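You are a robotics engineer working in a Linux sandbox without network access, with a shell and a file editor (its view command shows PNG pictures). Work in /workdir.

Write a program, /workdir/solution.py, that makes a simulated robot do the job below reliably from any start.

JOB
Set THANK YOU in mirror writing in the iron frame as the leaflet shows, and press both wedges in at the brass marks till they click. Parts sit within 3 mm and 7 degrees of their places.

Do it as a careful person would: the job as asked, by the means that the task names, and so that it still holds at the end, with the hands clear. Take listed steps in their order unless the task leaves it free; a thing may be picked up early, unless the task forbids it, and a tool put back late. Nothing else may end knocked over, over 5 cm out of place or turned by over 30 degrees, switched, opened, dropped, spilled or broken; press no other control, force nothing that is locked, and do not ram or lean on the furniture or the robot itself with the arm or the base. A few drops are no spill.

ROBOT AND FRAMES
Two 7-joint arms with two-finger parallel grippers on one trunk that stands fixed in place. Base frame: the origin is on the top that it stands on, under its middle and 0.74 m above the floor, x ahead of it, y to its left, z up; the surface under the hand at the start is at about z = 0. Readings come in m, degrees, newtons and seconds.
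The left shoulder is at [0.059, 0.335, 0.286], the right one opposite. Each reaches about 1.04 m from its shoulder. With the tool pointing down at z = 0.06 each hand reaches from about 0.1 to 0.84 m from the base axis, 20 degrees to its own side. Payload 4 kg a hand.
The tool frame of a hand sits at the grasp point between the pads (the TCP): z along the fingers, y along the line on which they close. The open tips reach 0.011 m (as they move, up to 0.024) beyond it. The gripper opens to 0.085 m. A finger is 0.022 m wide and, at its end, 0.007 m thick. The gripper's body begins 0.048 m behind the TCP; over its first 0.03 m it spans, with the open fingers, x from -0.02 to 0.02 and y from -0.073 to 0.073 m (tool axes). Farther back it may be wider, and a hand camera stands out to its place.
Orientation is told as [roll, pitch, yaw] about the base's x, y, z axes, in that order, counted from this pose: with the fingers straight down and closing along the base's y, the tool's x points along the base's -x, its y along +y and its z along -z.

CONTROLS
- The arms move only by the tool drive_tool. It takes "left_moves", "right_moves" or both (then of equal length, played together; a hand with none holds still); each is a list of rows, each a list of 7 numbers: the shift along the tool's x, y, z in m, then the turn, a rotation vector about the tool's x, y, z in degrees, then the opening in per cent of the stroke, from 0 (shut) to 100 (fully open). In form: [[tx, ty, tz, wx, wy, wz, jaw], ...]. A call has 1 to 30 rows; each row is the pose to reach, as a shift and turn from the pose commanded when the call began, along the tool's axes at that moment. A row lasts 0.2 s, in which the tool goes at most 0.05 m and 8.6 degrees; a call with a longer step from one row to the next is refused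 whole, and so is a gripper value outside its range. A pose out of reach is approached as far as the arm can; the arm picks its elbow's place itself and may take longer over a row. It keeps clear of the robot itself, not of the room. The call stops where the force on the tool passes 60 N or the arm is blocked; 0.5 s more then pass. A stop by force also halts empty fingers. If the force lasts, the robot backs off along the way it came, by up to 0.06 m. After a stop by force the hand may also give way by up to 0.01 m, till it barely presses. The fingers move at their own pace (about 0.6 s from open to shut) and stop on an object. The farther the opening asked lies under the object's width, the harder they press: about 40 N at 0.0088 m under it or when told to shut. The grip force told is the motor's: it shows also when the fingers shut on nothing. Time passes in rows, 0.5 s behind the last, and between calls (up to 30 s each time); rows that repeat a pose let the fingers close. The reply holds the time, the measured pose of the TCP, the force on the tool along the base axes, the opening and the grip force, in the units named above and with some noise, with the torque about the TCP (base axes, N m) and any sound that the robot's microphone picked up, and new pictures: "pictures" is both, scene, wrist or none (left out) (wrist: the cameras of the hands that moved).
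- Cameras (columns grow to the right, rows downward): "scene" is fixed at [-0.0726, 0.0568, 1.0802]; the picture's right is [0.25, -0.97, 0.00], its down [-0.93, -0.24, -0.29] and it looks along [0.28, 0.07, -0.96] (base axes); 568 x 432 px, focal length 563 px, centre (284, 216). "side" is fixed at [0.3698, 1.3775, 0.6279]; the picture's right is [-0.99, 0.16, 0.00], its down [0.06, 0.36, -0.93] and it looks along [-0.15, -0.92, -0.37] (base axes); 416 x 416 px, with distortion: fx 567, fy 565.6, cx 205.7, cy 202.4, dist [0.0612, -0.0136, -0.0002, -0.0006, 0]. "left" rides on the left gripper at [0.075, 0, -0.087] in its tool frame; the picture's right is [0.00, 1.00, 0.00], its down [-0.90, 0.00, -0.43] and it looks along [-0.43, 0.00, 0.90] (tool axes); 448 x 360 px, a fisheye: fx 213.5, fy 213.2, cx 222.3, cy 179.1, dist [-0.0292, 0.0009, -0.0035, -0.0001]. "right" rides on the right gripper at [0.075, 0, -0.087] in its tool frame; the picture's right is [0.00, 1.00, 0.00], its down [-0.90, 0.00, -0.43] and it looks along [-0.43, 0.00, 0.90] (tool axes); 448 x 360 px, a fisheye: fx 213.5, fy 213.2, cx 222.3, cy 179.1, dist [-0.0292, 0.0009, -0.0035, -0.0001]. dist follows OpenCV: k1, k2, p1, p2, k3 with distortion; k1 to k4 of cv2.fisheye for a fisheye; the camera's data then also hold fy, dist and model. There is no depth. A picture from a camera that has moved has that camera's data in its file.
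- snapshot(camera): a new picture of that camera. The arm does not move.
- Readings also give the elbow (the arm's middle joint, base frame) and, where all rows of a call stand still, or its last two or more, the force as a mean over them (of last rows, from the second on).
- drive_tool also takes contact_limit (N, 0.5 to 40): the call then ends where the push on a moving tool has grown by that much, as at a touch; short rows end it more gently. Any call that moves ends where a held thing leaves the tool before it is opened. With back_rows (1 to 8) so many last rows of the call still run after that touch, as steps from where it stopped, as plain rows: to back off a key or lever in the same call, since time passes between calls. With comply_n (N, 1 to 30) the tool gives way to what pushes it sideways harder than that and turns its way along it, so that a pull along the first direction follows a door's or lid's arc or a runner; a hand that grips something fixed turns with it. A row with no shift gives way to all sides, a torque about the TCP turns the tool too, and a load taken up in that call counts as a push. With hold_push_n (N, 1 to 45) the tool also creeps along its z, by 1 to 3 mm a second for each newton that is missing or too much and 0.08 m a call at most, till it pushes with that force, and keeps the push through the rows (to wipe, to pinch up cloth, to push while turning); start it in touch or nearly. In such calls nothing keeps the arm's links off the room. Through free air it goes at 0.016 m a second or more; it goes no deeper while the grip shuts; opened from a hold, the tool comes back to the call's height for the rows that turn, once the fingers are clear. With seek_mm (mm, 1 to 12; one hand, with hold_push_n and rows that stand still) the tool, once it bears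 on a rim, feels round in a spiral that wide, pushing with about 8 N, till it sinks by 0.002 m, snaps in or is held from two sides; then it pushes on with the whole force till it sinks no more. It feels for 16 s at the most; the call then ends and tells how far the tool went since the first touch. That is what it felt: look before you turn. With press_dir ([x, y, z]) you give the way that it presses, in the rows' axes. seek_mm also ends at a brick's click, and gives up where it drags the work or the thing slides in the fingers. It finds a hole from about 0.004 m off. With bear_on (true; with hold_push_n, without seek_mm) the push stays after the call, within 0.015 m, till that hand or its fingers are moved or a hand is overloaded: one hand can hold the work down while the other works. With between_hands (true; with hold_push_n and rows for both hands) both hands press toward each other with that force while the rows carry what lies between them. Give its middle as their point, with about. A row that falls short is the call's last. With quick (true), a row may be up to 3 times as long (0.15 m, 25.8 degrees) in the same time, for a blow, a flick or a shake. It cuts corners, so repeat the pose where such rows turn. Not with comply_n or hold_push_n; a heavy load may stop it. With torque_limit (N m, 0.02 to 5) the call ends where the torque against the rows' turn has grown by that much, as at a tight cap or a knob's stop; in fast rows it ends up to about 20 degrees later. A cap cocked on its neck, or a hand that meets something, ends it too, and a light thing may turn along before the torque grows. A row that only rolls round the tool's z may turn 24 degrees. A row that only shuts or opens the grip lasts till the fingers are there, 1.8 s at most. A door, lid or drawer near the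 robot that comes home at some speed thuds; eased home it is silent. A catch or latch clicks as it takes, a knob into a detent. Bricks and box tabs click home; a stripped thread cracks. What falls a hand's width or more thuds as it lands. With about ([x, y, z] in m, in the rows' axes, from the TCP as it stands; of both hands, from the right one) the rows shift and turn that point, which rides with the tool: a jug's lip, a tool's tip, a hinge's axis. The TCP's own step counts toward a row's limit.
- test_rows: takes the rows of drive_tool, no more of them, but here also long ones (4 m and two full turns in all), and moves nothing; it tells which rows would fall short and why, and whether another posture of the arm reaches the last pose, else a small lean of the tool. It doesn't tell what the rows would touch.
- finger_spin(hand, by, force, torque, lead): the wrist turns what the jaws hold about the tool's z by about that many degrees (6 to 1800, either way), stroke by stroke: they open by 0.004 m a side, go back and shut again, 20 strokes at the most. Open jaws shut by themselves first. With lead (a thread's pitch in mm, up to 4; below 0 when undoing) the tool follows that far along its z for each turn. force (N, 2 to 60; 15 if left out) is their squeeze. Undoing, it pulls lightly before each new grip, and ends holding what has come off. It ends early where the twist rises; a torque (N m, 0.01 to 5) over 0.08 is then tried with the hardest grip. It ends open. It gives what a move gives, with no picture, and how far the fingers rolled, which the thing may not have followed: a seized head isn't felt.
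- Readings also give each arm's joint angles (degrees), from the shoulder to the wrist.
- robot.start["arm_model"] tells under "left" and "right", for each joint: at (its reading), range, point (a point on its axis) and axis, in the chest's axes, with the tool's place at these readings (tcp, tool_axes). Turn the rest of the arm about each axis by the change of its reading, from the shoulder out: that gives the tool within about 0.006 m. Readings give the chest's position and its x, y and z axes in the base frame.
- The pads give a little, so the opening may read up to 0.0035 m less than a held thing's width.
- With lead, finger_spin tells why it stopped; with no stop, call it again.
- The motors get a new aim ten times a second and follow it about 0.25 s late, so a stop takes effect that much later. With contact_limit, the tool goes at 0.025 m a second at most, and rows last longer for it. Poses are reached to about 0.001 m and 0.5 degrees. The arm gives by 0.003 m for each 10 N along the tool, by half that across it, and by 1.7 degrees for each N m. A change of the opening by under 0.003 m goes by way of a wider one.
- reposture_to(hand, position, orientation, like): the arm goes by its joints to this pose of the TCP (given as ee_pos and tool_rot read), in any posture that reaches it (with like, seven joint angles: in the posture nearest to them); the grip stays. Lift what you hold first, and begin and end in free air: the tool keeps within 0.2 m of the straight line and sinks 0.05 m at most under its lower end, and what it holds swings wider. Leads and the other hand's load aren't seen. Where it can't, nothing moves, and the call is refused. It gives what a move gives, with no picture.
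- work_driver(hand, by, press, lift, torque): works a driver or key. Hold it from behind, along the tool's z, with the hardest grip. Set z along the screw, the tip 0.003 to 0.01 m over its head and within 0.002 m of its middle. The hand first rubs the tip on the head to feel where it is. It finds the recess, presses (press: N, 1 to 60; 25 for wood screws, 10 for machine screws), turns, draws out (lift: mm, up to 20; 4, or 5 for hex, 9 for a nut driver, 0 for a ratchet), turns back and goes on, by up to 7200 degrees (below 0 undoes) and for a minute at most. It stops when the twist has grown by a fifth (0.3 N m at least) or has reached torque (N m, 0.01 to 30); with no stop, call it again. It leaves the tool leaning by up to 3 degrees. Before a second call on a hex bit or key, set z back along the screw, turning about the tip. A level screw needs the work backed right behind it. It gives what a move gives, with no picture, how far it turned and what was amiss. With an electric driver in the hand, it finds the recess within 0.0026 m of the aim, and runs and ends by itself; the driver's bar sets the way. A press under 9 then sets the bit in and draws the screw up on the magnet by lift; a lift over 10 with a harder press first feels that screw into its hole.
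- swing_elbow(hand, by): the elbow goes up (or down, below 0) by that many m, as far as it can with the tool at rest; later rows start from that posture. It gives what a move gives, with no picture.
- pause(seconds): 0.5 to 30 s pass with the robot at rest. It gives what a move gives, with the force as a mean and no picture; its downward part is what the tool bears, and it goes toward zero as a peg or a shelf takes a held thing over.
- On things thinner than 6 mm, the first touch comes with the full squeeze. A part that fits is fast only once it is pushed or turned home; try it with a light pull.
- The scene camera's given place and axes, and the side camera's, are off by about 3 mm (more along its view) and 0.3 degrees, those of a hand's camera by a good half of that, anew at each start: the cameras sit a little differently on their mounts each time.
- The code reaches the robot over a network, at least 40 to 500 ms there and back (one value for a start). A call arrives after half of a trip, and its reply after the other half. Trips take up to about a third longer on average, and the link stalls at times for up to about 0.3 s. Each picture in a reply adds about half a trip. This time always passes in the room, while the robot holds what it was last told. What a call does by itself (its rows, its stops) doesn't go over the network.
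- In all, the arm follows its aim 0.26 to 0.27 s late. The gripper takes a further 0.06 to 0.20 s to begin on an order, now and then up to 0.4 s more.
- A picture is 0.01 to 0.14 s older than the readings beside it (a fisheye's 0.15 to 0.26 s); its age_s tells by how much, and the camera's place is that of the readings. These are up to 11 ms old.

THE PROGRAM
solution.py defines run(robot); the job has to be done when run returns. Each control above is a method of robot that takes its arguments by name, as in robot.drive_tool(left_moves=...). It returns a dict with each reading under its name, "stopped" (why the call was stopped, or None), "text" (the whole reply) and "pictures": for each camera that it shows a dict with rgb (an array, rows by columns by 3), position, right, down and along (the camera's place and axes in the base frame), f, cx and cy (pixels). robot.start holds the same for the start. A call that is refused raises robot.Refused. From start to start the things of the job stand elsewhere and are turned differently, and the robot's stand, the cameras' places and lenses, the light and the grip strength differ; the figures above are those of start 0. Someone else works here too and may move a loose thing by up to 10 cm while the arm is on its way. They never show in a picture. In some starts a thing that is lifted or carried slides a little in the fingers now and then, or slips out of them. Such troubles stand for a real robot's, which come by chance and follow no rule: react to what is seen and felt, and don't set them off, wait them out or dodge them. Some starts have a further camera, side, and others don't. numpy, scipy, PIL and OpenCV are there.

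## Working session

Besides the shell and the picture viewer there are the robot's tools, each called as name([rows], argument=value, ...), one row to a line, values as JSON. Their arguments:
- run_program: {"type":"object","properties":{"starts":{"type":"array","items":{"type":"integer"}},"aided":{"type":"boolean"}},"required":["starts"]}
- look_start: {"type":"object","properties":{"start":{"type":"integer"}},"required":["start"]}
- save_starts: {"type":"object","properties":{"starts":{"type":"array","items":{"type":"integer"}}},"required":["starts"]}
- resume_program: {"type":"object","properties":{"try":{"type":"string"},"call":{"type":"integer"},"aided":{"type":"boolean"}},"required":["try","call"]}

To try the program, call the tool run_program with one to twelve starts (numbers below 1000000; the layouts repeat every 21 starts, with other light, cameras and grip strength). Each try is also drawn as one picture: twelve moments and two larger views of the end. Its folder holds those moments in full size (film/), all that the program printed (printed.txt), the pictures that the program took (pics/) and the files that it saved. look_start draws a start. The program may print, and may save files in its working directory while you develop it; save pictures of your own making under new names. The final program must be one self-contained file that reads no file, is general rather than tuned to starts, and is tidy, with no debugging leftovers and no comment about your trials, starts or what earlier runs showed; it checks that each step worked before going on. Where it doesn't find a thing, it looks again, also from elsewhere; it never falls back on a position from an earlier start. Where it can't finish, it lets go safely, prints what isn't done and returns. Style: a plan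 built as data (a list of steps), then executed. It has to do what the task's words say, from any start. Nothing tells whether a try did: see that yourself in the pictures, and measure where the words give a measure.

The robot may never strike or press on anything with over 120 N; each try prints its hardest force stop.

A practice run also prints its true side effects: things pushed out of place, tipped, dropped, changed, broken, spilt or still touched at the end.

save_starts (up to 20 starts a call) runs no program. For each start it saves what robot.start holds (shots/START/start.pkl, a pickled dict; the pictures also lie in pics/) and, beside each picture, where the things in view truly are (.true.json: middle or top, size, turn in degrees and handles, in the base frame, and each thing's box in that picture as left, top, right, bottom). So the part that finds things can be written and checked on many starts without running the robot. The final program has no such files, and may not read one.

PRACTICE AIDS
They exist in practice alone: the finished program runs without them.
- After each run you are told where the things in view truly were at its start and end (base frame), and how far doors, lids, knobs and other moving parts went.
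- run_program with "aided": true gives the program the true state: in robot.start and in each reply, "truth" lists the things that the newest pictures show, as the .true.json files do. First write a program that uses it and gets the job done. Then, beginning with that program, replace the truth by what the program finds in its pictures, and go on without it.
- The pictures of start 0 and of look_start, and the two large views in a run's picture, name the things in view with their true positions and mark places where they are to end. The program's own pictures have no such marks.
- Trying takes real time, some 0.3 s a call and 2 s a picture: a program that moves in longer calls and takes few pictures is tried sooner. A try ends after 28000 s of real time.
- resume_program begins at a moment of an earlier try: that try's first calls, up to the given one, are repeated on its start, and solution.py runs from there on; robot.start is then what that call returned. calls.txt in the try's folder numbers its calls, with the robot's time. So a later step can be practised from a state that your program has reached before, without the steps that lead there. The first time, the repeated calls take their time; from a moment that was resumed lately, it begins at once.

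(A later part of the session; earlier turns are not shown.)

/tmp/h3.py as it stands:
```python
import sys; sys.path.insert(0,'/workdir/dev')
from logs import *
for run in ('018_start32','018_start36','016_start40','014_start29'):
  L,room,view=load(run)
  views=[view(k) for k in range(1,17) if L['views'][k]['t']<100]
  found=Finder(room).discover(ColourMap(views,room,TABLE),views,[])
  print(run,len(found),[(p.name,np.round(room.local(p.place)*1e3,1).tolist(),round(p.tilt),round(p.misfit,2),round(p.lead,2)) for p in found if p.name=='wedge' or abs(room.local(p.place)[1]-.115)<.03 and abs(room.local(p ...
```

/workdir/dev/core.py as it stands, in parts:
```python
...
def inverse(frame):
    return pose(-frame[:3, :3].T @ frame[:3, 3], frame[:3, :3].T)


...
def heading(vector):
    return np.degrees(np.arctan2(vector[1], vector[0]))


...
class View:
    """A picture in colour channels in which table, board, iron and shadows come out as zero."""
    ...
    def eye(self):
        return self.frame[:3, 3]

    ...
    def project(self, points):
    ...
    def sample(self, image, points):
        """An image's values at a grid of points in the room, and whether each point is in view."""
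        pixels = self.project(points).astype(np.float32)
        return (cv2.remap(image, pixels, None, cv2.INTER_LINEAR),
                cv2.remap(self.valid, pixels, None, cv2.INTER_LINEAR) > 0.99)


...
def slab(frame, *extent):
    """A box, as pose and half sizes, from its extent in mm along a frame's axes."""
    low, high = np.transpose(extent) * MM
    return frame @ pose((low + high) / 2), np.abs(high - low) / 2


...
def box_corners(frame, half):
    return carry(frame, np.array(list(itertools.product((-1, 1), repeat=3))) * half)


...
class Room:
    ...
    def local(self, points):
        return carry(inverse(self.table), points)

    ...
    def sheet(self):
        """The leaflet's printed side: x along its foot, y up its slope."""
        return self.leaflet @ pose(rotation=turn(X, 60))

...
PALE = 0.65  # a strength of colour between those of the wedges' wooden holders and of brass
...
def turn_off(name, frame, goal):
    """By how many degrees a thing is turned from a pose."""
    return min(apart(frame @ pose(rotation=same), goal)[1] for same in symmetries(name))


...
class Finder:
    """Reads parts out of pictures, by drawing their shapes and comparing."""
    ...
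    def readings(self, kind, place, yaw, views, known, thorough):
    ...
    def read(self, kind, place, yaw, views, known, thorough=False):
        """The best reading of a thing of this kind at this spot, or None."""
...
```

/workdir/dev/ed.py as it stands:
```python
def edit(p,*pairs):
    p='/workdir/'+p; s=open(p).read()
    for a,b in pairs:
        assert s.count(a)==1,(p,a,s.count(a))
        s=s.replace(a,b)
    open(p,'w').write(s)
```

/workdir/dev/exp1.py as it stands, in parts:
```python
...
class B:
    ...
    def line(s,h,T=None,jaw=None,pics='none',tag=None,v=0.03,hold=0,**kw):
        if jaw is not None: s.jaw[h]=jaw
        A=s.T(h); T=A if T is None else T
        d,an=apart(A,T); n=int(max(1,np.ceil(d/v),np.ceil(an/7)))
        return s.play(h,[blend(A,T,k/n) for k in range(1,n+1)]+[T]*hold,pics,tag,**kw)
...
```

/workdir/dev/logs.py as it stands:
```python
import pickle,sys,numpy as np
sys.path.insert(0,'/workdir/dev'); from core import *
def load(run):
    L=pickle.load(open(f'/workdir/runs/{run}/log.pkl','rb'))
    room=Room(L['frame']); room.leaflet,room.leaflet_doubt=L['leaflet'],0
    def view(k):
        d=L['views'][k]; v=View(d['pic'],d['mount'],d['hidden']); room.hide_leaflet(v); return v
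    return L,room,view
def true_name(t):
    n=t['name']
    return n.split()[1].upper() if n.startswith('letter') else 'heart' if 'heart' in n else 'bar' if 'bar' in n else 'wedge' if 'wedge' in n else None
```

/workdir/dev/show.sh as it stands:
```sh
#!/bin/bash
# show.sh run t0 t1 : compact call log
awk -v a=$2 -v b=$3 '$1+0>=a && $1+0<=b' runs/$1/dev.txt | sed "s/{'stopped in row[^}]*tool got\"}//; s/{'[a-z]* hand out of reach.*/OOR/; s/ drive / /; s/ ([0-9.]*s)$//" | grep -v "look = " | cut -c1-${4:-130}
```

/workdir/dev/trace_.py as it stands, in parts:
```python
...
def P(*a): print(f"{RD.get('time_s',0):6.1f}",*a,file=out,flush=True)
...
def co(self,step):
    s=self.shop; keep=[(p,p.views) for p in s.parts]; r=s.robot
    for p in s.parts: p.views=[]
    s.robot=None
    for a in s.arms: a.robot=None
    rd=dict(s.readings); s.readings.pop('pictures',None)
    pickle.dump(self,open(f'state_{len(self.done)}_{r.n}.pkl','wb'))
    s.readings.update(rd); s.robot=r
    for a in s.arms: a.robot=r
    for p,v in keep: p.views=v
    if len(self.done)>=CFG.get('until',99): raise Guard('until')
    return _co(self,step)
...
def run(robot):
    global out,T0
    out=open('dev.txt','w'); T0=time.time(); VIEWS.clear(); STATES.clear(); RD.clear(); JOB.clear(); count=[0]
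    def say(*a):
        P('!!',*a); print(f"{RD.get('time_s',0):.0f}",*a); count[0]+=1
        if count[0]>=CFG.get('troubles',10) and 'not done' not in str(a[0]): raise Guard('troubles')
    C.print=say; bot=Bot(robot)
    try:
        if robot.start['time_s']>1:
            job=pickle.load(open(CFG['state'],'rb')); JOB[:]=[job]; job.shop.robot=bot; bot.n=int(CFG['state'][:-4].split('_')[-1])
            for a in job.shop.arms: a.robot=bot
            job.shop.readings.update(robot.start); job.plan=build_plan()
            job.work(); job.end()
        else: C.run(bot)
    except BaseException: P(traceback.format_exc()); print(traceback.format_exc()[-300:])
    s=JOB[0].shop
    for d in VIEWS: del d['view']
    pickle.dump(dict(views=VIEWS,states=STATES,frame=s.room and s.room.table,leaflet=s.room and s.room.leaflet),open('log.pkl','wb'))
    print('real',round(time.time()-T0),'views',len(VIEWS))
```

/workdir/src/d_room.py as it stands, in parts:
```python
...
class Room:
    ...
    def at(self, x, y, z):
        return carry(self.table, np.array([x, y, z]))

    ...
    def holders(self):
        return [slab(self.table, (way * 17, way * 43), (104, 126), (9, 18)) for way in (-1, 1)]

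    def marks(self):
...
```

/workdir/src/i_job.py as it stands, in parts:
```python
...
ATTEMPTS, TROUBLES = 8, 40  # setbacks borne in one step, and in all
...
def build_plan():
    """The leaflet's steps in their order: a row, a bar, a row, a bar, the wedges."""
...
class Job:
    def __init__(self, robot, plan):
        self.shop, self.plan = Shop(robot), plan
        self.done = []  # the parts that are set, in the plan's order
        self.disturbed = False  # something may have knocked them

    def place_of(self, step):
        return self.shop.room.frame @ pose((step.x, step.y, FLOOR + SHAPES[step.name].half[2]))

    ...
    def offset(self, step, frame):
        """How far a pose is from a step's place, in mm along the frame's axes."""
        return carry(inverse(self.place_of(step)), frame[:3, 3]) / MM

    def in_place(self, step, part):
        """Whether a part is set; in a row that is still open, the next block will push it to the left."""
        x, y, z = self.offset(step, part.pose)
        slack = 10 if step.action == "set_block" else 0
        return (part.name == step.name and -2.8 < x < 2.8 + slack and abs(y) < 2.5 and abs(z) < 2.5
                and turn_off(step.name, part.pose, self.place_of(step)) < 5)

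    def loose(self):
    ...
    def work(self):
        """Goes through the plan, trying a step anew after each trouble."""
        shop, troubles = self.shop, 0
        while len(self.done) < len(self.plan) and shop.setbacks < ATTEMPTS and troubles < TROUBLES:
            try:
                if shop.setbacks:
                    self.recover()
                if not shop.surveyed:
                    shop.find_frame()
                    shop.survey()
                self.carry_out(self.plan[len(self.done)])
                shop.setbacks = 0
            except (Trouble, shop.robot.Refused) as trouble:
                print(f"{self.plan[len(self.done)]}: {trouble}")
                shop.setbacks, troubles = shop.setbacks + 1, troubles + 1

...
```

```bash
cd /workdir && cat > /tmp/t1.py <<'E'
import sys; sys.path.insert(0,'/workdir/dev')
from logs import *; from data import sheet
L,room,view=load('018_start32')
for k in (55,57,58,59,65,72,75,78):
    d=L['views'][k]
    print(k,round(d['t']),[(true_name(t) or t['name'][:5],np.round(room.local(np.array(t['centre']))*1e3,1).tolist(),t.get('yaw'),t.get('tilt')) for t in d['truth'] if 'centre' in t and np.abs(room.local(np.array(t['centre']))[:2]).max()<.06 and (true_name(t) in('bar','U','heart','K',None))])
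ims=[]
for k in (55,57,58,59):
    v=view(k); x,y=v.project(room.at(-.02,0,.03)[None])[0].astype(int); im=L['views'][k]['pic']['rgb']; ims.append(im[max(y-75,0):y+75,max(x-100,0):x+100])
sheet(ims,2,3)
E
python /tmp/t1.py
```

```text
55 531 [('K', [-44.1, 29.8, 26.0], -90.0, 0), ('bar', [-1.0, 10.9, 21.0], 90.0, 0), ('heart', [-43.9, -7.2, 26.0], -90.0, 0), ('iron ', [0.0, -0.1, 17.0], -90.0, 0), ('type ', [-0.0, 19.9, 9.0], -90.0, 0)]
57 550 [('K', [-44.1, 29.8, 26.0], -90.0, 0), ('bar', [-1.0, 10.9, 21.0], 90.0, 0), ('heart', [-43.9, -7.2, 26.0], -90.0, 0), ('U', [-22.9, -8.1, 65.0], -91.0, 1), ('iron ', [0.0, -0.1, 17.0], -90.0, 0), ('type ', [-0.0, 19.9, 9.0], -90.0, 0)]
58 565 [('K', [-44.1, 29.8, 26.0], -90.0, 0), ('bar', [-1.0, 8.9, 21.0], 90.0, 0), ('heart', [-43.9, -10.2, 26.0], -90.0, 0), ('U', [-22.9, -10.1, 26.0], -90.0, 0), ('iron ', [0.0, -0.1, 17.0], -90.0, 0), ('type ', [-0.0, 19.9, 9.0], -90.0, 0)]
59 568 [('K', [-44.1, 29.8, 26.0], -90.0, 0), ('bar', [-1.0, 8.9, 21.0], 90.0, 0), ('heart', [-43.9, -10.2, 26.0], -90.0, 0), ('U', [-22.9, -10.1, 26.0], -90.0, 0), ('iron ', [0.0, -0.1, 17.0], -90.0, 0), ('type ', [-0.0, 19.9, 9.0], -90.0, 0)]
65 612 [('K', [-44.1, 29.8, 26.0], -90.0, 0), ('bar', [-1.0, 8.9, 21.0], 90.0, 0), ('heart', [-43.9, -10.2, 26.0], -91.0, 0), ('iron ', [0.0, -0.1, 17.0], -90.0, 0), ('type ', [-0.0, 19.9, 9.0], -90.0, 0)]
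72 663 [('K', [-44.1, 29.8, 26.0], -90.0, 0), ('bar', [-1.0, 8.9, 21.0], 90.0, 0), ('iron ', [0.0, -0.1, 17.0], -90.0, 0), ('type ', [-0.0, 19.9, 9.0], -90.0, 0)]
75 693 [('K', [-44.1, 29.8, 26.0], -90.0, 0), ('bar', [-1.0, 10.9, 21.0], 90.0, 0), ('heart', [-43.9, -7.2, 26.0], -90.0, 0), ('iron ', [0.0, -0.1, 17.0], -90.0, 0), ('type ', [-0.0, 19.9, 9.0], -90.0, 0)]
78 722 [('K', [-44.1, 29.8, 26.0], -90.0, 0), ('bar', [-1.0, 10.9, 21.0], 90.0, 0), ('heart', [-44.9, -7.2, 26.0], -90.0, 0), ('U', [-22.9, -8.1, 26.0], -90.0, 0), ('iron ', [0.0, -0.1, 17.0], -90.0, 0), ('type ', [-0.0, 19.9, 9.0], -90.0, 0)]
```

View /workdir/view/a.png

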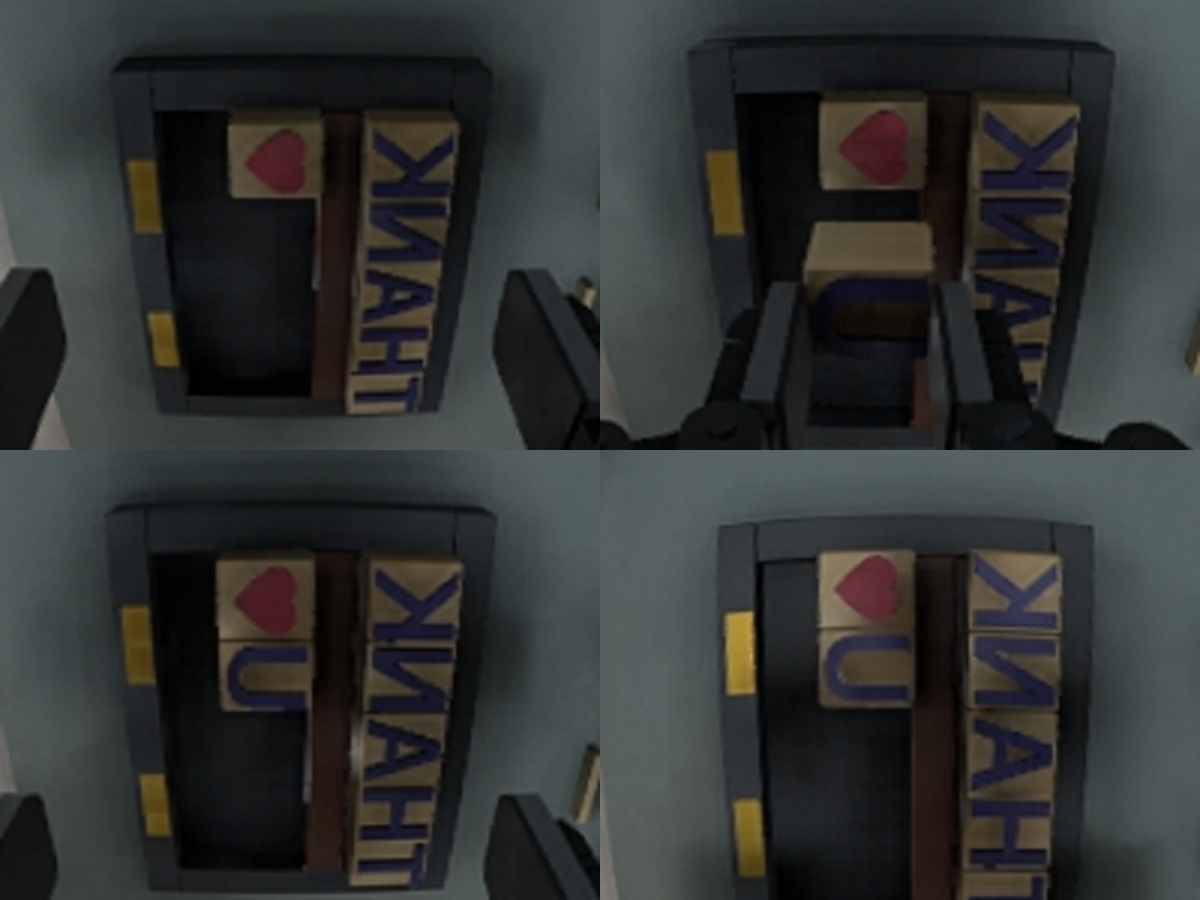

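```bash
cd /workdir && cat > /tmp/t2.py <<'E'
import sys; sys.path.insert(0,'/workdir/dev')
from logs import *; from data import sheet
ims=[]
for run in ('016_start40','018_start32'):
  L,room,view=load(run)
  n=0
  for k in range(1,16):
    v=view(k); p=room.at(.03,.115,.015); px=v.project(p[None])[0]
    if np.linalg.norm(v.eye-p)<.26 and 60<px[0]<390 and 40<px[1]<300 and n<6:
        n+=1; s=6; x,y=px.astype(int); im=cv2.resize(L['views'][k]['pic']['rgb'][y-25:y+25,x-25:x+25],None,fx=s,fy=s,interpolation=cv2.INTER_CUBIC)
        im=np.clip(im*1.6,0,255).astype(np.uint8)
        for ys in ((106.5,110.5),(119.5,123.5)):
            c=(v.project(box_corners(*slab(room.table,(17,43),ys,(9,17))))-(x-25,y-25)+.5)*s
            for i in range(8):
                for j in (1,2,4):
                    if not i&j: cv2.line(im,tuple(c[i].astype(int)),tuple(c[i|j].astype(int)),(0,255,0),1)
        ims.append(im)
sheet(ims,4,1)
E
python /tmp/t2.py; sed -n 60,107p src/b_shapes.py
```

```text
    return Shape(size, prism([rectangle(*size[:2])], -size[2] / 2, size[2] / 2, material), coloured=coloured)


def arc(x, y, width, height, start, end, count):
    angles = np.radians(np.linspace(start, end, count))
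    return list(zip(x + width * np.cos(angles), y + height * np.sin(angles)))


# Width of each block in mm and the outline of its sign as it prints, in hundredths of the sign's size.
SIGNS = {
    "T": (20, [[(38, 0), (62, 0), (62, 84), (100, 84), (100, 100), (0, 100), (0, 84), (38, 84)]]),
    "H": (22, [[(0, 0), (25, 0), (25, 42), (75, 42), (75, 0), (100, 0), (100, 100), (75, 100), (75, 59),
                (25, 59), (25, 100), (0, 100)]]),
    "A": (23, [[(0, 0), (21, 0), (31, 26), (69, 26), (79, 0), (100, 0), (63, 100), (37, 100)],
               [(35, 41), (50, 84), (65, 41)]]),
    "N": (21, [[(0, 0), (22, 0), (22, 76), (72, 0), (100, 0), (100, 100), (78, 100), (78, 24), (28, 100), (0, 100)]]),
    "K": (23, [[(0, 0), (22, 0), (22, 36), (35, 46), (74, 0), (100, 0), (51, 58), (96, 100), (70, 100), (22, 55),
                (22, 100), (0, 100)]]),
    "Y": (23, [[(39, 0), (61, 0), (61, 41), (100, 100), (76, 100), (50, 58), (24, 100), (0, 100), (39, 41)]]),
    "O": (22, [arc(50, 50, 51, 51, 0, 337.5, 16), arc(50, 50, 29, 35, 360, 30, 12)]),
    "U": (21, [[*arc(50, 36, 50, 37, 180, 360, 7), (100, 100), (76, 100), *arc(50, 36, 26, 21, 360, 180, 5),
                (24, 100), (0, 100)]]),
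    "E": (20, [[(0, 0), (100, 0), (100, 16), (26, 16), (26, 43), (91, 43), (91, 59), (26, 59), (26, 84), (96, 84),
                (96, 100), (0, 100)]]),
    "R": (21, [[(0, 0), (23, 0), (23, 38), (49, 38), (74, 0), (100, 0), (71, 42), *arc(60, 71, 34, 29, -50, 90, 5),
                (0, 100)], [(23, 54), (23, 84), *arc(56, 69, 15, 15, 90, -90, 4)]]),
    "heart": (22, [[(50, 11), *arc(73, 68, 27, 19, -35, 140, 6), (50, 78), *arc(27, 68, 27, 19, 40, 215, 6)]]),
}


def block(name):
    """A type block: x across the sign, y up the sign, which stands mirrored on top."""
    width, outline = SIGNS[name]
    size = np.array([width, 25, 23]) * MM
    shoulder = size[2] / 2 - RELIEF
    loops = [(np.array(loop[::-1]) / 100 - 0.5) * (3.6 - width, 21.6) * MM for loop in outline]
    paint = "red" if name == "heart" else "ink"
    return Shape(size, prism([rectangle(*size[:2])], -size[2] / 2, shoulder, "wood"),
                 prism(loops, shoulder, size[2] / 2, paint, shade="flank"))


def wedge():
    """A brass wedge: x along it, its thin foot down."""
    profile = np.array([(-2.2, -14), (2.2, -14), (4.5, -6), (4.5, 14), (-4.5, 14), (-4.5, -6)]) * MM
    return Shape(np.array([24, 9, 28]) * MM, prism([profile], -12 * MM, 12 * MM, "brass", axes=np.array([Y, Z, X])))


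SHAPES = {**{name: block(name) for name in SIGNS}, "bar": box(np.array([109, 12, 14]) * MM, "bar"), "wedge": wedge()}
```

View /workdir/view/a.png

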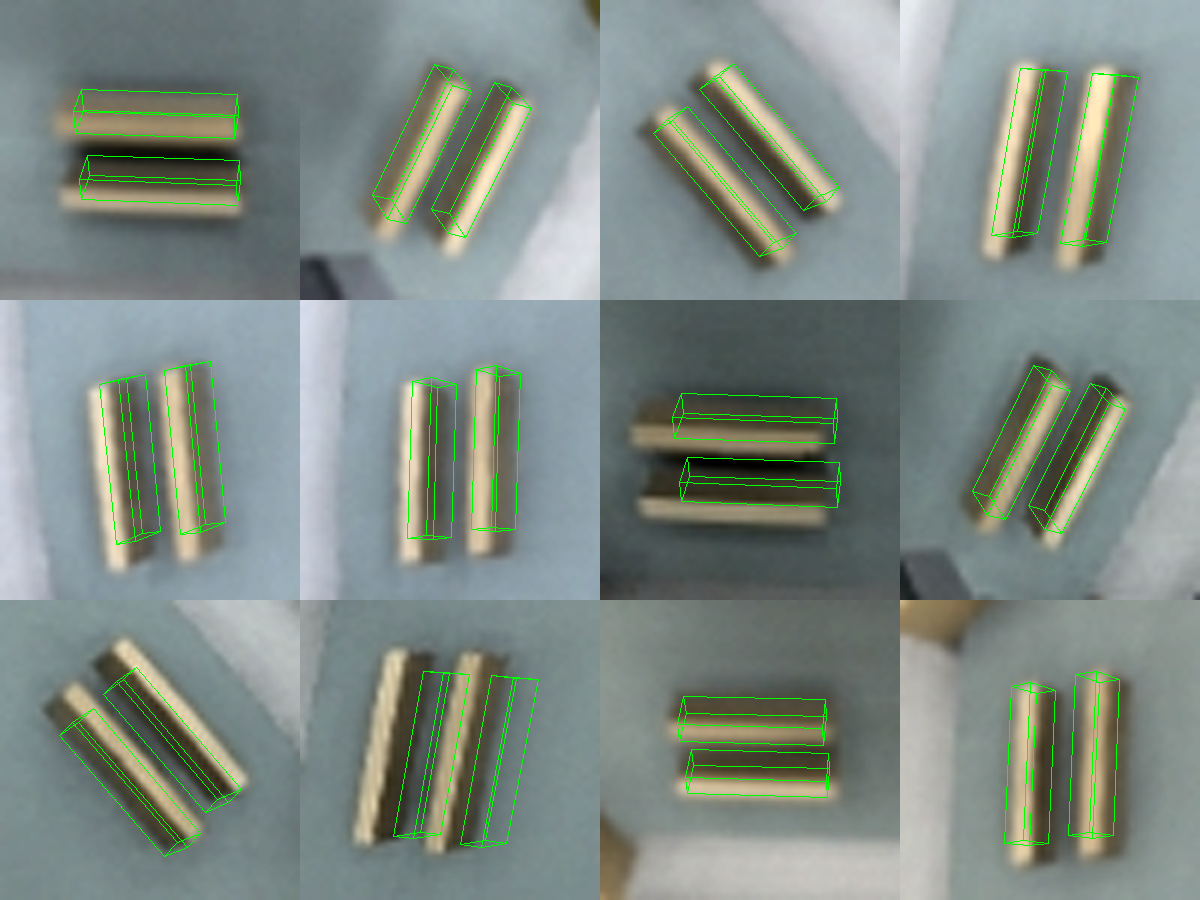

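```bash
cd /workdir && python - <<'E'
import sys; sys.path.insert(0,'dev')
from ed import edit
edit('src/d_room.py',
('''        return [slab(self.table, (way * 17, way * 43), (104, 126), (9, 18)) for way in (-1, 1)]
''','''        """The two pairs of wooden rails between which a wedge can stand."""
        return [slab(self.table, (way * 16, way * 44), (y, y + 4.5), (9, 18.5)) for way in (-1, 1) for y in (106, 119.5)]
'''))
edit('src/i_job.py',
('''        """Whether a part is set; in a row that is still open, the next block will push it to the left."""
        x, y, z = self.offset(step, part.pose)
        slack = 10 if step.action == "set_block" else 0
        return (part.name == step.name and -2.8 < x < 2.8 + slack and abs(y) < 2.5 and abs(z) < 2.5
                and turn_off(step.name, part.pose, self.place_of(step)) < 5)
''','''        """Whether a part is set. A block may lag, since the next ones push it to the left and the bar pushes it back."""
        x, y, z = self.offset(step, part.pose)
        right, short = {"set_block": (10, 2), "close_row": (0, 2)}.get(step.action, (0, 0))
        return (part.name == step.name and -2.8 < x < 2.8 + right and -2.5 - short < y < 2.5 and abs(z) < 2.5
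                and turn_off(step.name, part.pose, self.place_of(step)) < 5)
'''))
edit('dev/logs.py',
("d=L['views'][k]; v=View(d['pic'],d['mount'],d['hidden'])",
 "d=L['views'][k]; m=d['mount']\n        if k and np.allclose(m,np.eye(4)): m=next((e['mount'] for e in L['views'][k:] if not np.allclose(e['mount'],np.eye(4))),m)\n        v=View(d['pic'],m,d['hidden'])"))
E
python dev/build.py; python /tmp/h3.py; cat > /tmp/h4.py <<'E'
import sys; sys.path.insert(0,'/workdir/dev')
from logs import *
L,room,view=load('018_start32')
F=Finder(room)
p=room.at(-.03,.115,.02)
ks=[k for k in range(1,len(L['views'])) if np.linalg.norm(np.array(L['views'][k]['pic']['position'])-p)<.24]
ks=[k for k in ks if view(k).sample(view(k).valid,p[None,None])[1].all()]
print(ks)
rng=np.random.default_rng(0)
for i in range(12):
    pick=rng.choice(ks,2+i%2,replace=False); r=F.read('wedge',p,0,[view(k) for k in pick],[],thorough=True)
    print(pick,r and (np.round(room.local(r.place)*1e3,1).tolist(),round(heading((inverse(room.table)@r.pose)[:,0])),round(r.tilt),r.flat,round(float(r.misfit),2),round(float(r.lead),2)))
E
python /tmp/h4.py
```

```text
2101 lines
018_start32 16 [('wedge', [-30.0, 115.1, 23.0], 0, np.float32(0.06), np.float32(0.27)), ('wedge', [145.9, 109.4, 23.0], 0, np.float32(0.08), np.float32(2.77))]
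018_start36 15 [('wedge', [47.9, 82.0, 23.0], 0, np.float32(0.05), np.float32(2.15)), ('wedge', [-27.5, 88.2, 23.0], 0, np.float32(0.15), np.float32(0.14))]
016_start40 16 [('wedge', [-141.4, 126.8, 23.0], 0, np.float32(0.11), np.float32(2.43)), ('wedge', [-3.8, 141.6, 23.0], 0, np.float32(0.13), np.float32(1.58))]
014_start29 16 [('wedge', [-25.9, 162.0, 4.5], 90, np.float32(0.04), np.float32(0.15)), ('H', [-0.0, 90.4, 20.5], 0, np.float32(0.12), np.float32(1.66)), ('wedge', [74.9, 160.3, 14.0], 0, np.float32(0.07), np.float32(0.61))]
[1, 2, 3, 4, 8, 9, 10, 11, 13, 24, 25, 39, 40, 42, 43, 50, 51, 52, 53, 54, 55, 57, 58, 59, 60, 61, 62, 64, 65, 66, 68, 69, 70, 71, 72, 74, 75, 77, 78, 80, 81, 85, 86, 87, 99, 104, 120, 125, 126, 136, 144, 156, 162, 165]
[104  72] ([-30.2, 114.9, 23.0], 179, 0, np.True_, 0.06, 0.45)
[51  3 43] ([-30.1, 115.0, 23.0], -180, 0, np.True_, 0.05, 0.54)
[24 87] ([-29.9, 114.6, 23.0], -179, 0, np.True_, 0.06, 0.93)
[125  62  70] ([-30.2, 115.0, 23.0], 179, 0, np.True_, 0.07, 0.85)
[71 66] ([-30.2, 114.8, 23.0], 179, 0, np.True_, 0.08, 0.74)
[ 43 126  99] ([-30.5, 115.0, 23.0], -180, 0, np.True_, 0.05, 1.64)
[ 55 120] ([-30.3, 114.7, 23.0], -178, 0, np.True_, 0.06, 1.02)
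[81  2 80] ([-30.1, 115.3, 23.0], -179, 0, np.True_, 0.05, 0.31)
[120   8] ([-30.1, 114.4, 23.0], -179, 0, np.True_, 0.07, 1.02)
[51 65  8] ([-30.0, 115.2, 23.0], 180, 0, np.True_, 0.05, 0.12)
[ 2 57] ([-30.3, 115.0, 23.0], -179, 0, np.True_, 0.04, 0.59)
[10 75  1] ([-30.6, 114.7, 23.0], -179, 0, np.True_, 0.04, 0.67)
```

```bash
cd /workdir && python - <<'E'
import sys; sys.path.insert(0,'dev')
from ed import edit
edit('src/i_job.py',
('''            except (Trouble, shop.robot.Refused) as trouble:
                print(f"{self.plan''','''            except self.troubles as trouble:
                print(f"{self.plan'''),
('''            except (Trouble, shop.robot.Refused) as trouble:
                print(trouble)''','''            except self.troubles as trouble:
                print(trouble)'''),
('''        self.disturbed = False  # something may have knocked them
''','''        self.disturbed = False  # something may have knocked them
        self.troubles = (Trouble, robot.Refused, ValueError, LookupError, cv2.error)  # the last three from a useless picture
'''),
('''        shop, troubles = self.shop, 0
        while len(self.done) < len(self.plan) and shop.setbacks < ATTEMPTS and troubles < TROUBLES:''',
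'''        shop, count = self.shop, 0
        while len(self.done) < len(self.plan) and shop.setbacks < ATTEMPTS and count < TROUBLES:'''),
('shop.setbacks, troubles = shop.setbacks + 1, troubles + 1','shop.setbacks, count = shop.setbacks + 1, count + 1'))
edit('dev/trace_.py',
("""        P('!!',*a); print(""","""        if sys.exc_info()[0] not in (None,Trouble): P(traceback.format_exc()); print('EXC',traceback.format_exc()[-300:])
        P('!!',*a); print("""),
("""    s.robot=None
""","""    s.robot=None; tr=self.troubles; self.troubles=()
"""),
("""    s.readings.update(rd); s.robot=r
""","""    s.readings.update(rd); s.robot=r; self.troubles=tr
"""),
("job.plan=build_plan()","job.plan=build_plan(); job.troubles=Job(bot,[]).troubles; JOB[:]=[job]"))
E
python dev/build.py; echo '{"troubles":8,"cap":1900}' > dev/cfg.json
```

```text
2102 lines
```

run_program(starts=[41,26], aided=true)

```text
start 41: the program ran to its end; ended at 1184 s after 706 calls; force stops 0; side effects: none; picture: runs/019_start41/film.png
truly, at the start (base frame, m): letter t block middle [0.081, -0.06, 0.012], turned 117.0 degrees; letter h block middle [0.178, -0.014, 0.021], turned 64.0 degrees; letter a block middle [0.175, -0.07, 0.021], turned -131.0 degrees; letter n block middle [0.378, -0.247, 0.021], turned 68.0 degrees; letter k block middle [0.224, -0.218, 0.012], turned 43.0 degrees; spacing bar middle [0.19, 0.122, 0.016], turned 102.0 degrees; heart block middle [0.197, -0.304, 0.012], turned -74.0 degrees; letter y block middle [0.35, -0.311, 0.016], turned 153.0 degrees; letter o block middle [0.475, -0.218, 0.021], turned 54.0 degrees; letter u block middle [0.317, 0.073, 0.021], turned 119.0 degrees; heart block middle [0.149, -0.235, 0.012],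 turned 114.0 degrees; spacing bar middle [0.588, -0.264, 0.016], turned 55.0 degrees; brass wedge middle [0.283, -0.021, 0.023], turned 123.0 degrees; brass wedge middle [0.448, -0.076, 0.023], turned -45.0 degrees; type setting leaflet middle [0.607, -0.01, 0.133], turned -42.0 degrees; letter r block middle [0.473, -0.356, 0.021], turned -45.0 degrees
truly, at the end (base frame, m): letter t block middle [0.398, -0.146, 0.026], turned -45.0 degrees; letter h block middle [0.383, -0.131, 0.026], turned -45.0 degrees; letter a block middle [0.367, -0.115, 0.026], turned -45.0 degrees; letter n block middle [0.351, -0.099, 0.026], turned -45.0 degrees; letter k block middle [0.336, -0.084, 0.026], turned -45.0 degrees; spacing bar middle [0.327, -0.155, 0.021], turned -45.0 degrees; heart block middle [0.371, -0.172, 0.026], turned -45.0 degrees; letter y block middle [0.355, -0.156, 0.026], turned -45.0 degrees; letter o block middle [0.339, -0.14, 0.026], turned -45.0 degrees; letter u block middle [0.324, -0.125, 0.026], turned -45.0 degrees; heart block middle [0.309, -0.11, 0.026], turned -45.0 degrees; spacing bar middle [0.353, -0.128, 0.021], turned 135.0 degrees; brass wedge middle [0.339, -0.182, 0.028], turned -45.0 degrees; brass wedge middle [0.299, -0.142, 0.028], turned 134.0 degrees
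75 K at -44, 30 mm: the right hand did not get to its goal (it fell short)
152 K at -44, 30 mm: the right hand did not get to its goal (it fell short)
236 K at -44, 30 mm: the right hand did not get to its goal (it fell short)
real 1952 views 142

start 26: the program ran to its end; ended at 976 s after 563 calls; force stops 0; side effects: none; picture: runs/019_start26/film.png
truly, at the start (base frame, m): letter t block middle [0.403, 0.285, 0.021], turned 145.0 degrees; letter h block middle [0.14, 0.124, 0.012], turned 101.0 degrees; letter a block middle [0.139, -0.028, 0.012], turned 175.0 degrees; letter n block middle [0.158, 0.055, 0.012], turned 124.0 degrees; letter k block middle [0.194, 0.356, 0.021], turned -35.0 degrees; spacing bar middle [0.279, 0.287, 0.016], turned 25.0 degrees; heart block middle [0.194, 0.145, 0.021], turned 135.0 degrees; letter y block middle [0.423, -0.041, 0.021], turned 127.0 degrees; letter o block middle [0.456, 0.319, 0.016], turned 96.0 degrees; letter u block middle [0.312, 0.42, 0.013], turned 168.0 degrees; heart block middle [0.194, -0.058, 0.021], turned -166.0 degrees; spacing bar middle [0.269, -0.277, 0.007], turned 119.0 degrees; brass wedge middle [0.331, 0.225, 0.023], turned 107.0 degrees; brass wedge middle [0.458, 0.096, 0.005], turned 90.0 degrees; letter e block middle [0.293, 0.354, 0.021], turned -90.0 degrees; iron type frame middle [0.298, 0.109, 0.017], turned -90.0 degrees
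truly, at the end (base frame, m): letter t block middle [0.328, 0.065, 0.026], turned -90.0 degrees; letter h block middle [0.328, 0.086, 0.026], turned -90.0 degrees; letter a block middle [0.328, 0.109, 0.026], turned -90.0 degrees; letter n block middle [0.328, 0.131, 0.026], turned -90.0 degrees; letter k block middle [0.328, 0.153, 0.026], turned -90.0 degrees; spacing bar middle [0.309, 0.11, 0.021], turned 90.0 degrees; heart block middle [0.291, 0.154, 0.026], turned -90.0 degrees; letter y block middle [0.291, 0.088, 0.026], turned -90.0 degrees; letter o block middle [0.291, 0.111, 0.026], turned -90.0 degrees; letter u block middle [0.291, 0.132, 0.026], turned -90.0 degrees; heart block middle [0.291, 0.066, 0.026], turned -90.0 degrees; spacing bar middle [0.272, 0.109, 0.021], turned -90.0 degrees; brass wedge middle [0.261, 0.137, 0.028], turned -90.0 degrees; brass wedge middle [0.261, 0.081, 0.028], turned -90.0 degrees
684 heart at 44, -7 mm: the block has slipped out of the fingers
real 1588 views 93
```

```bash
cd /workdir; dev/show.sh 019_start41 40 340 170 | grep -v "look" | head -120
```

```text
  42.3     #20 l n21 c [-228.1, -94.6, 135.8] w85.2 F[0.1, 0.2, 0.6]  
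  43.4 > park left
  46.4     #23 swing l n0 c [-228.1, -94.6, 135.4] w85.2 F[0.3, 0.1, 0.4]  OOR
  51.4     #24 l n22 c [-238.5, 262.0, 568.2] w85.2 F[0.9, 0.6, -0.4]  
  57.6     #25 r n26 c [53.6, -1.5, 88.8] w85.2 F[0.6, 0.7, -0.3]  
  60.9     #28 swing r n0 c [53.9, -1.4, 89.1] w85.2 F[0.1, -0.8, 0.2]  OOR
  63.6     #29 r n11 c [18.1, -29.2, 99.9] w85.2 F[0.4, 0.7, 0.1]  
  65.7     #32 swing r n0 c [18.0, -29.1, 99.8] w85.2 F[0.0, 0.0, 0.6]  OOR
  71.8     #33 r n13 c [-36.8, -37.7, 91.7] w85.2 F[0.1, -0.1, 0.3]  
  73.9     #36 swing r n0 c [-36.7, -37.7, 91.8] w85.2 F[-0.5, 0.2, 0.1]  OOR
  74.7     #37 r n15 c [-36.7, -37.7, 91.8] w85.2 F[0.0, 0.0, 0.3]  OOR
  74.7 !! K at -44, 30 mm: the right hand did not get to its goal (it fell short)
  74.7 > recover
  77.3     #39 l n5 c [-274.8, 227.3, 620.1] w85.2 F[0.1, 0.8, -0.2]  
  78.8     #40 r n5 c [-73.7, -74.6, 142.3] w85.2 F[-0.1, 0.6, 0.1]  
  78.8 > park right
  91.8     #44 swing r n0 c [-72.9, -72.5, 142.6] w85.2 F[-0.4, 0.1, -1.4]  OOR
  96.2     #45 r n17 c [248.2, -319.5, 567.5] w85.2 F[0.5, 0.3, -0.1]  
  96.2 > survey
 100.8     #46 l n19 c [10.2, -50.0, 92.0] w85.2 F[0.8, -0.2, 0.3]  
 105.1     #49 l n13 c [-25.8, -17.0, 103.9] w85.2 F[-0.4, -0.1, 0.0]  
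 108.0     #52 swing l n0 c [-26.1, -17.3, 103.7] w85.2 F[-0.6, -0.1, -1.0]  OOR
 110.7     #53 l n11 c [-43.9, 29.2, 90.5] w85.2 F[0.2, -0.2, 0.4]  
 113.2     #56 swing l n0 c [-44.0, 28.6, 90.6] w85.2 F[-0.5, 1.0, 0.7]  OOR
 117.5     #57 l n19 c [28.6, 15.6, 101.9] w85.2 F[0.5, 0.3, 0.2]  
 121.7     #60 swing l n0 c [27.1, 16.5, 102.4] w85.2 F[0.3, 0.6, 0.1]  OOR
 124.0     #61 l n8 c [-49.6, -93.3, 134.9] w85.2 F[-0.4, 0.4, 0.0]  
 127.3     #64 l n7 c [-215.7, -109.0, 136.5] w85.2 F[0.1, 0.3, 1.1]  
 128.4 > park left
 133.9     #67 l n24 c [-242.2, 264.9, 569.1] w85.2 F[0.1, -0.1, 0.0]  
 139.7     #68 r n26 c [53.2, 3.1, 90.0] w85.2 F[-0.5, 0.1, 0.4]  
 144.2     #71 swing r n0 c [53.1, 2.6, 90.7] w85.2 F[-0.1, -1.3, 0.3]  OOR
 147.0     #72 r n11 c [20.6, -29.5, 101.0] w85.2 F[-0.5, -0.4, -0.3]  
 149.0     #75 swing r n0 c [20.7, -29.5, 100.9] w85.2 F[0.6, 1.4, 0.1]  OOR
 152.5     #76 r n13 c [-32.8, -36.6, 91.4] w85.2 F[-1.0, -0.8, 0.4]  OOR
 152.5 !! K at -44, 30 mm: the right hand did not get to its goal (it fell short)
 152.5 > recover
 155.1     #78 l n5 c [-278.7, 229.4, 620.2] w85.2 F[0.0, 0.4, 0.2]  
 156.7     #79 r n5 c [-66.8, -70.9, 141.1] w85.2 F[1.1, 0.4, 0.2]  
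 156.7 > park right
 171.2     #83 swing r n0 c [-66.1, -70.1, 141.1] w85.2 F[0.5, -0.4, 0.3]  OOR
 175.5     #84 r n17 c [249.6, -316.9, 571.5] w85.2 F[-0.2, -0.5, 0.2]  
 175.5 > survey
 179.8     #85 l n19 c [13.9, -53.3, 91.9] w85.2 F[-0.9, -0.2, 0.6]  
 184.2     #88 l n13 c [-29.6, -14.7, 103.2] w85.2 F[-1.1, 0.2, 0.8]  
 186.8     #91 swing l n0 c [-29.7, -15.0, 103.2] w85.2 F[0.3, -0.2, 0.1]  OOR
 189.6     #92 l n11 c [-43.2, 25.2, 91.3] w85.2 F[0.5, 0.2, 0.3]  
 192.6     #95 swing l n0 c [-44.4, 25.2, 91.0] w85.2 F[-0.1, 0.7, 0.0]  OOR
 196.9     #96 l n19 c [29.1, 16.2, 102.2] w85.2 F[-0.1, -0.1, 0.7]  
 200.9     #99 swing l n0 c [28.3, 17.8, 103.1] w85.2 F[0.0, 0.3, -0.2]  OOR
 202.8     #100 l n7 c [-65.4, -148.2, 153.7] w85.2 F[0.1, -0.3, 0.4]  
 205.8     #103 l n6 c [-215.8, -108.9, 136.1] w85.2 F[0.2, -0.6, -0.8]  
 206.8 > park left
 208.1     #106 swing l n0 c [-215.7, -109.0, 136.2] w85.2 F[-0.8, 0.4, 0.0]  OOR
 213.4     #107 l n24 c [-241.1, 262.8, 567.5] w85.2 F[0.8, -0.3, 0.2]  
 215.4     #108 swing r n0 c [252.9, -313.1, 571.0] w85.2 F[-0.1, -0.7, -0.5]  OOR
 221.3     #109 r n26 c [55.5, 0.5, 85.2] w85.2 F[0.4, 0.4, 0.9]  
 224.7     #112 swing r n0 c [55.6, 0.5, 85.3] w85.2 F[0.1, 0.5, -0.6]  OOR
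 227.4     #113 r n11 c [16.9, -29.9, 103.6] w85.2 F[0.7, 0.3, -0.1]  
 229.5     #116 swing r n0 c [16.9, -30.0, 103.6] w85.2 F[-0.9, -0.4, 1.0]  OOR
 233.2     #117 r n13 c [-35.6, -35.2, 90.6] w85.2 F[0.3, 0.1, 0.5]  
 235.3     #120 swing r n0 c [-35.7, -35.3, 90.5] w85.2 F[0.8, -0.8, 1.9]  OOR
 236.0     #121 r n15 c [-35.7, -35.3, 90.5] w85.2 F[-0.4, -0.1, 0.0]  OOR
 236.0 !! K at -44, 30 mm: the right hand did not get to its goal (it fell short)
 236.0 > recover
 238.6     #123 l n5 c [-276.1, 228.2, 617.1] w85.2 F[-0.8, 0.4, 0.0]  
 240.2     #124 r n5 c [-73.1, -70.2, 141.8] w85.2 F[-0.2, -0.1, -0.5]  
 240.2 > park right
 252.4     #128 swing r n0 c [-72.6, -69.6, 141.5] w85.2 F[-0.2, -0.5, 0.0]  OOR
 256.6     #129 r n17 c [246.8, -314.2, 567.8] w85.2 F[-0.4, 0.1, 0.3]  
 256.6 > survey
 261.1     #130 l n19 c [14.9, -51.0, 92.0] w85.2 F[1.3, -0.2, 0.2]  
 265.4     #133 l n13 c [-29.4, -15.2, 104.3] w85.2 F[0.0, 0.1, -0.4]  
 268.2     #136 swing l n0 c [-29.3, -14.6, 103.9] w85.2 F[1.0, -0.6, 0.7]  OOR
 271.0     #137 l n11 c [-43.5, 26.4, 90.9] w85.2 F[-0.5, -0.2, 1.2]  
 274.0     #140 swing l n0 c [-43.4, 26.6, 91.1] w85.2 F[-0.4, 0.3, 0.1]  OOR
 278.0     #141 l n17 c [23.7, 22.3, 103.9] w85.2 F[0.2, -0.8, -0.3]  
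 281.6     #144 swing l n0 c [21.1, 22.8, 103.3] w85.2 F[0.1, -0.4, -0.1]  OOR
 284.3     #145 l n11 c [-110.4, -83.3, 135.7] w85.2 F[0.1, -0.1, 0.5]  
 288.9     #148 l n14 c [-193.2, -144.7, 136.3] w85.2 F[-0.1, -0.4, 0.2]  
 289.9 > park left
 291.6     #151 swing l n0 c [-193.2, -144.7, 136.5] w85.2 F[0.3, -0.0, 0.1]  OOR
 297.8     #152 l n28 c [-242.5, 266.3, 566.7] w85.2 F[0.0, 0.0, 0.1]  
 302.0     #153 r n18 c [-25.9, 15.9, 100.5] w85.2 F[0.8, -0.4, 0.3]  
 306.4     #156 r n13 c [-36.9, -39.7, 90.8] w85.2 F[-0.6, -1.2, 0.0]  
 310.7     #159 r n13 c [18.7, -27.8, 101.5] w85.2 F[-1.0, -0.3, 0.9]  
 314.7     #162 r n11 c [52.3, 0.1, 90.8] w85.2 F[0.4, -0.1, 0.0]  
 318.6     #165 swing r n0 c [52.3, -0.1, 90.4] w85.2 F[-0.4, -0.9, -0.5]  OOR
 320.6     #166 r n7 c [157.4, 52.5, 134.5] w85.2 F[0.2, 0.4, 0.0]  
 323.6     #169 r n6 c [287.7, 75.5, 149.7] w85.2 F[0.6, -0.4, 0.5]  
 327.9     #172 r n13 c [241.7, -202.7, 145.8] w85.2 F[-0.2, -0.5, 0.6]  
 331.9     #175 r n11 c [105.8, -180.9, 151.7] w85.2 F[-0.3, -0.1, 1.2]  
 336.6     #178 r n15 c [-46.5, 117.4, 147.4] w85.2 F[-0.4, -0.1, -0.1]  
 340.0     #181 r n8 c [-262.9, 108.5, 153.7] w85.2 F[0.4, 0.5, 0.6]  
```

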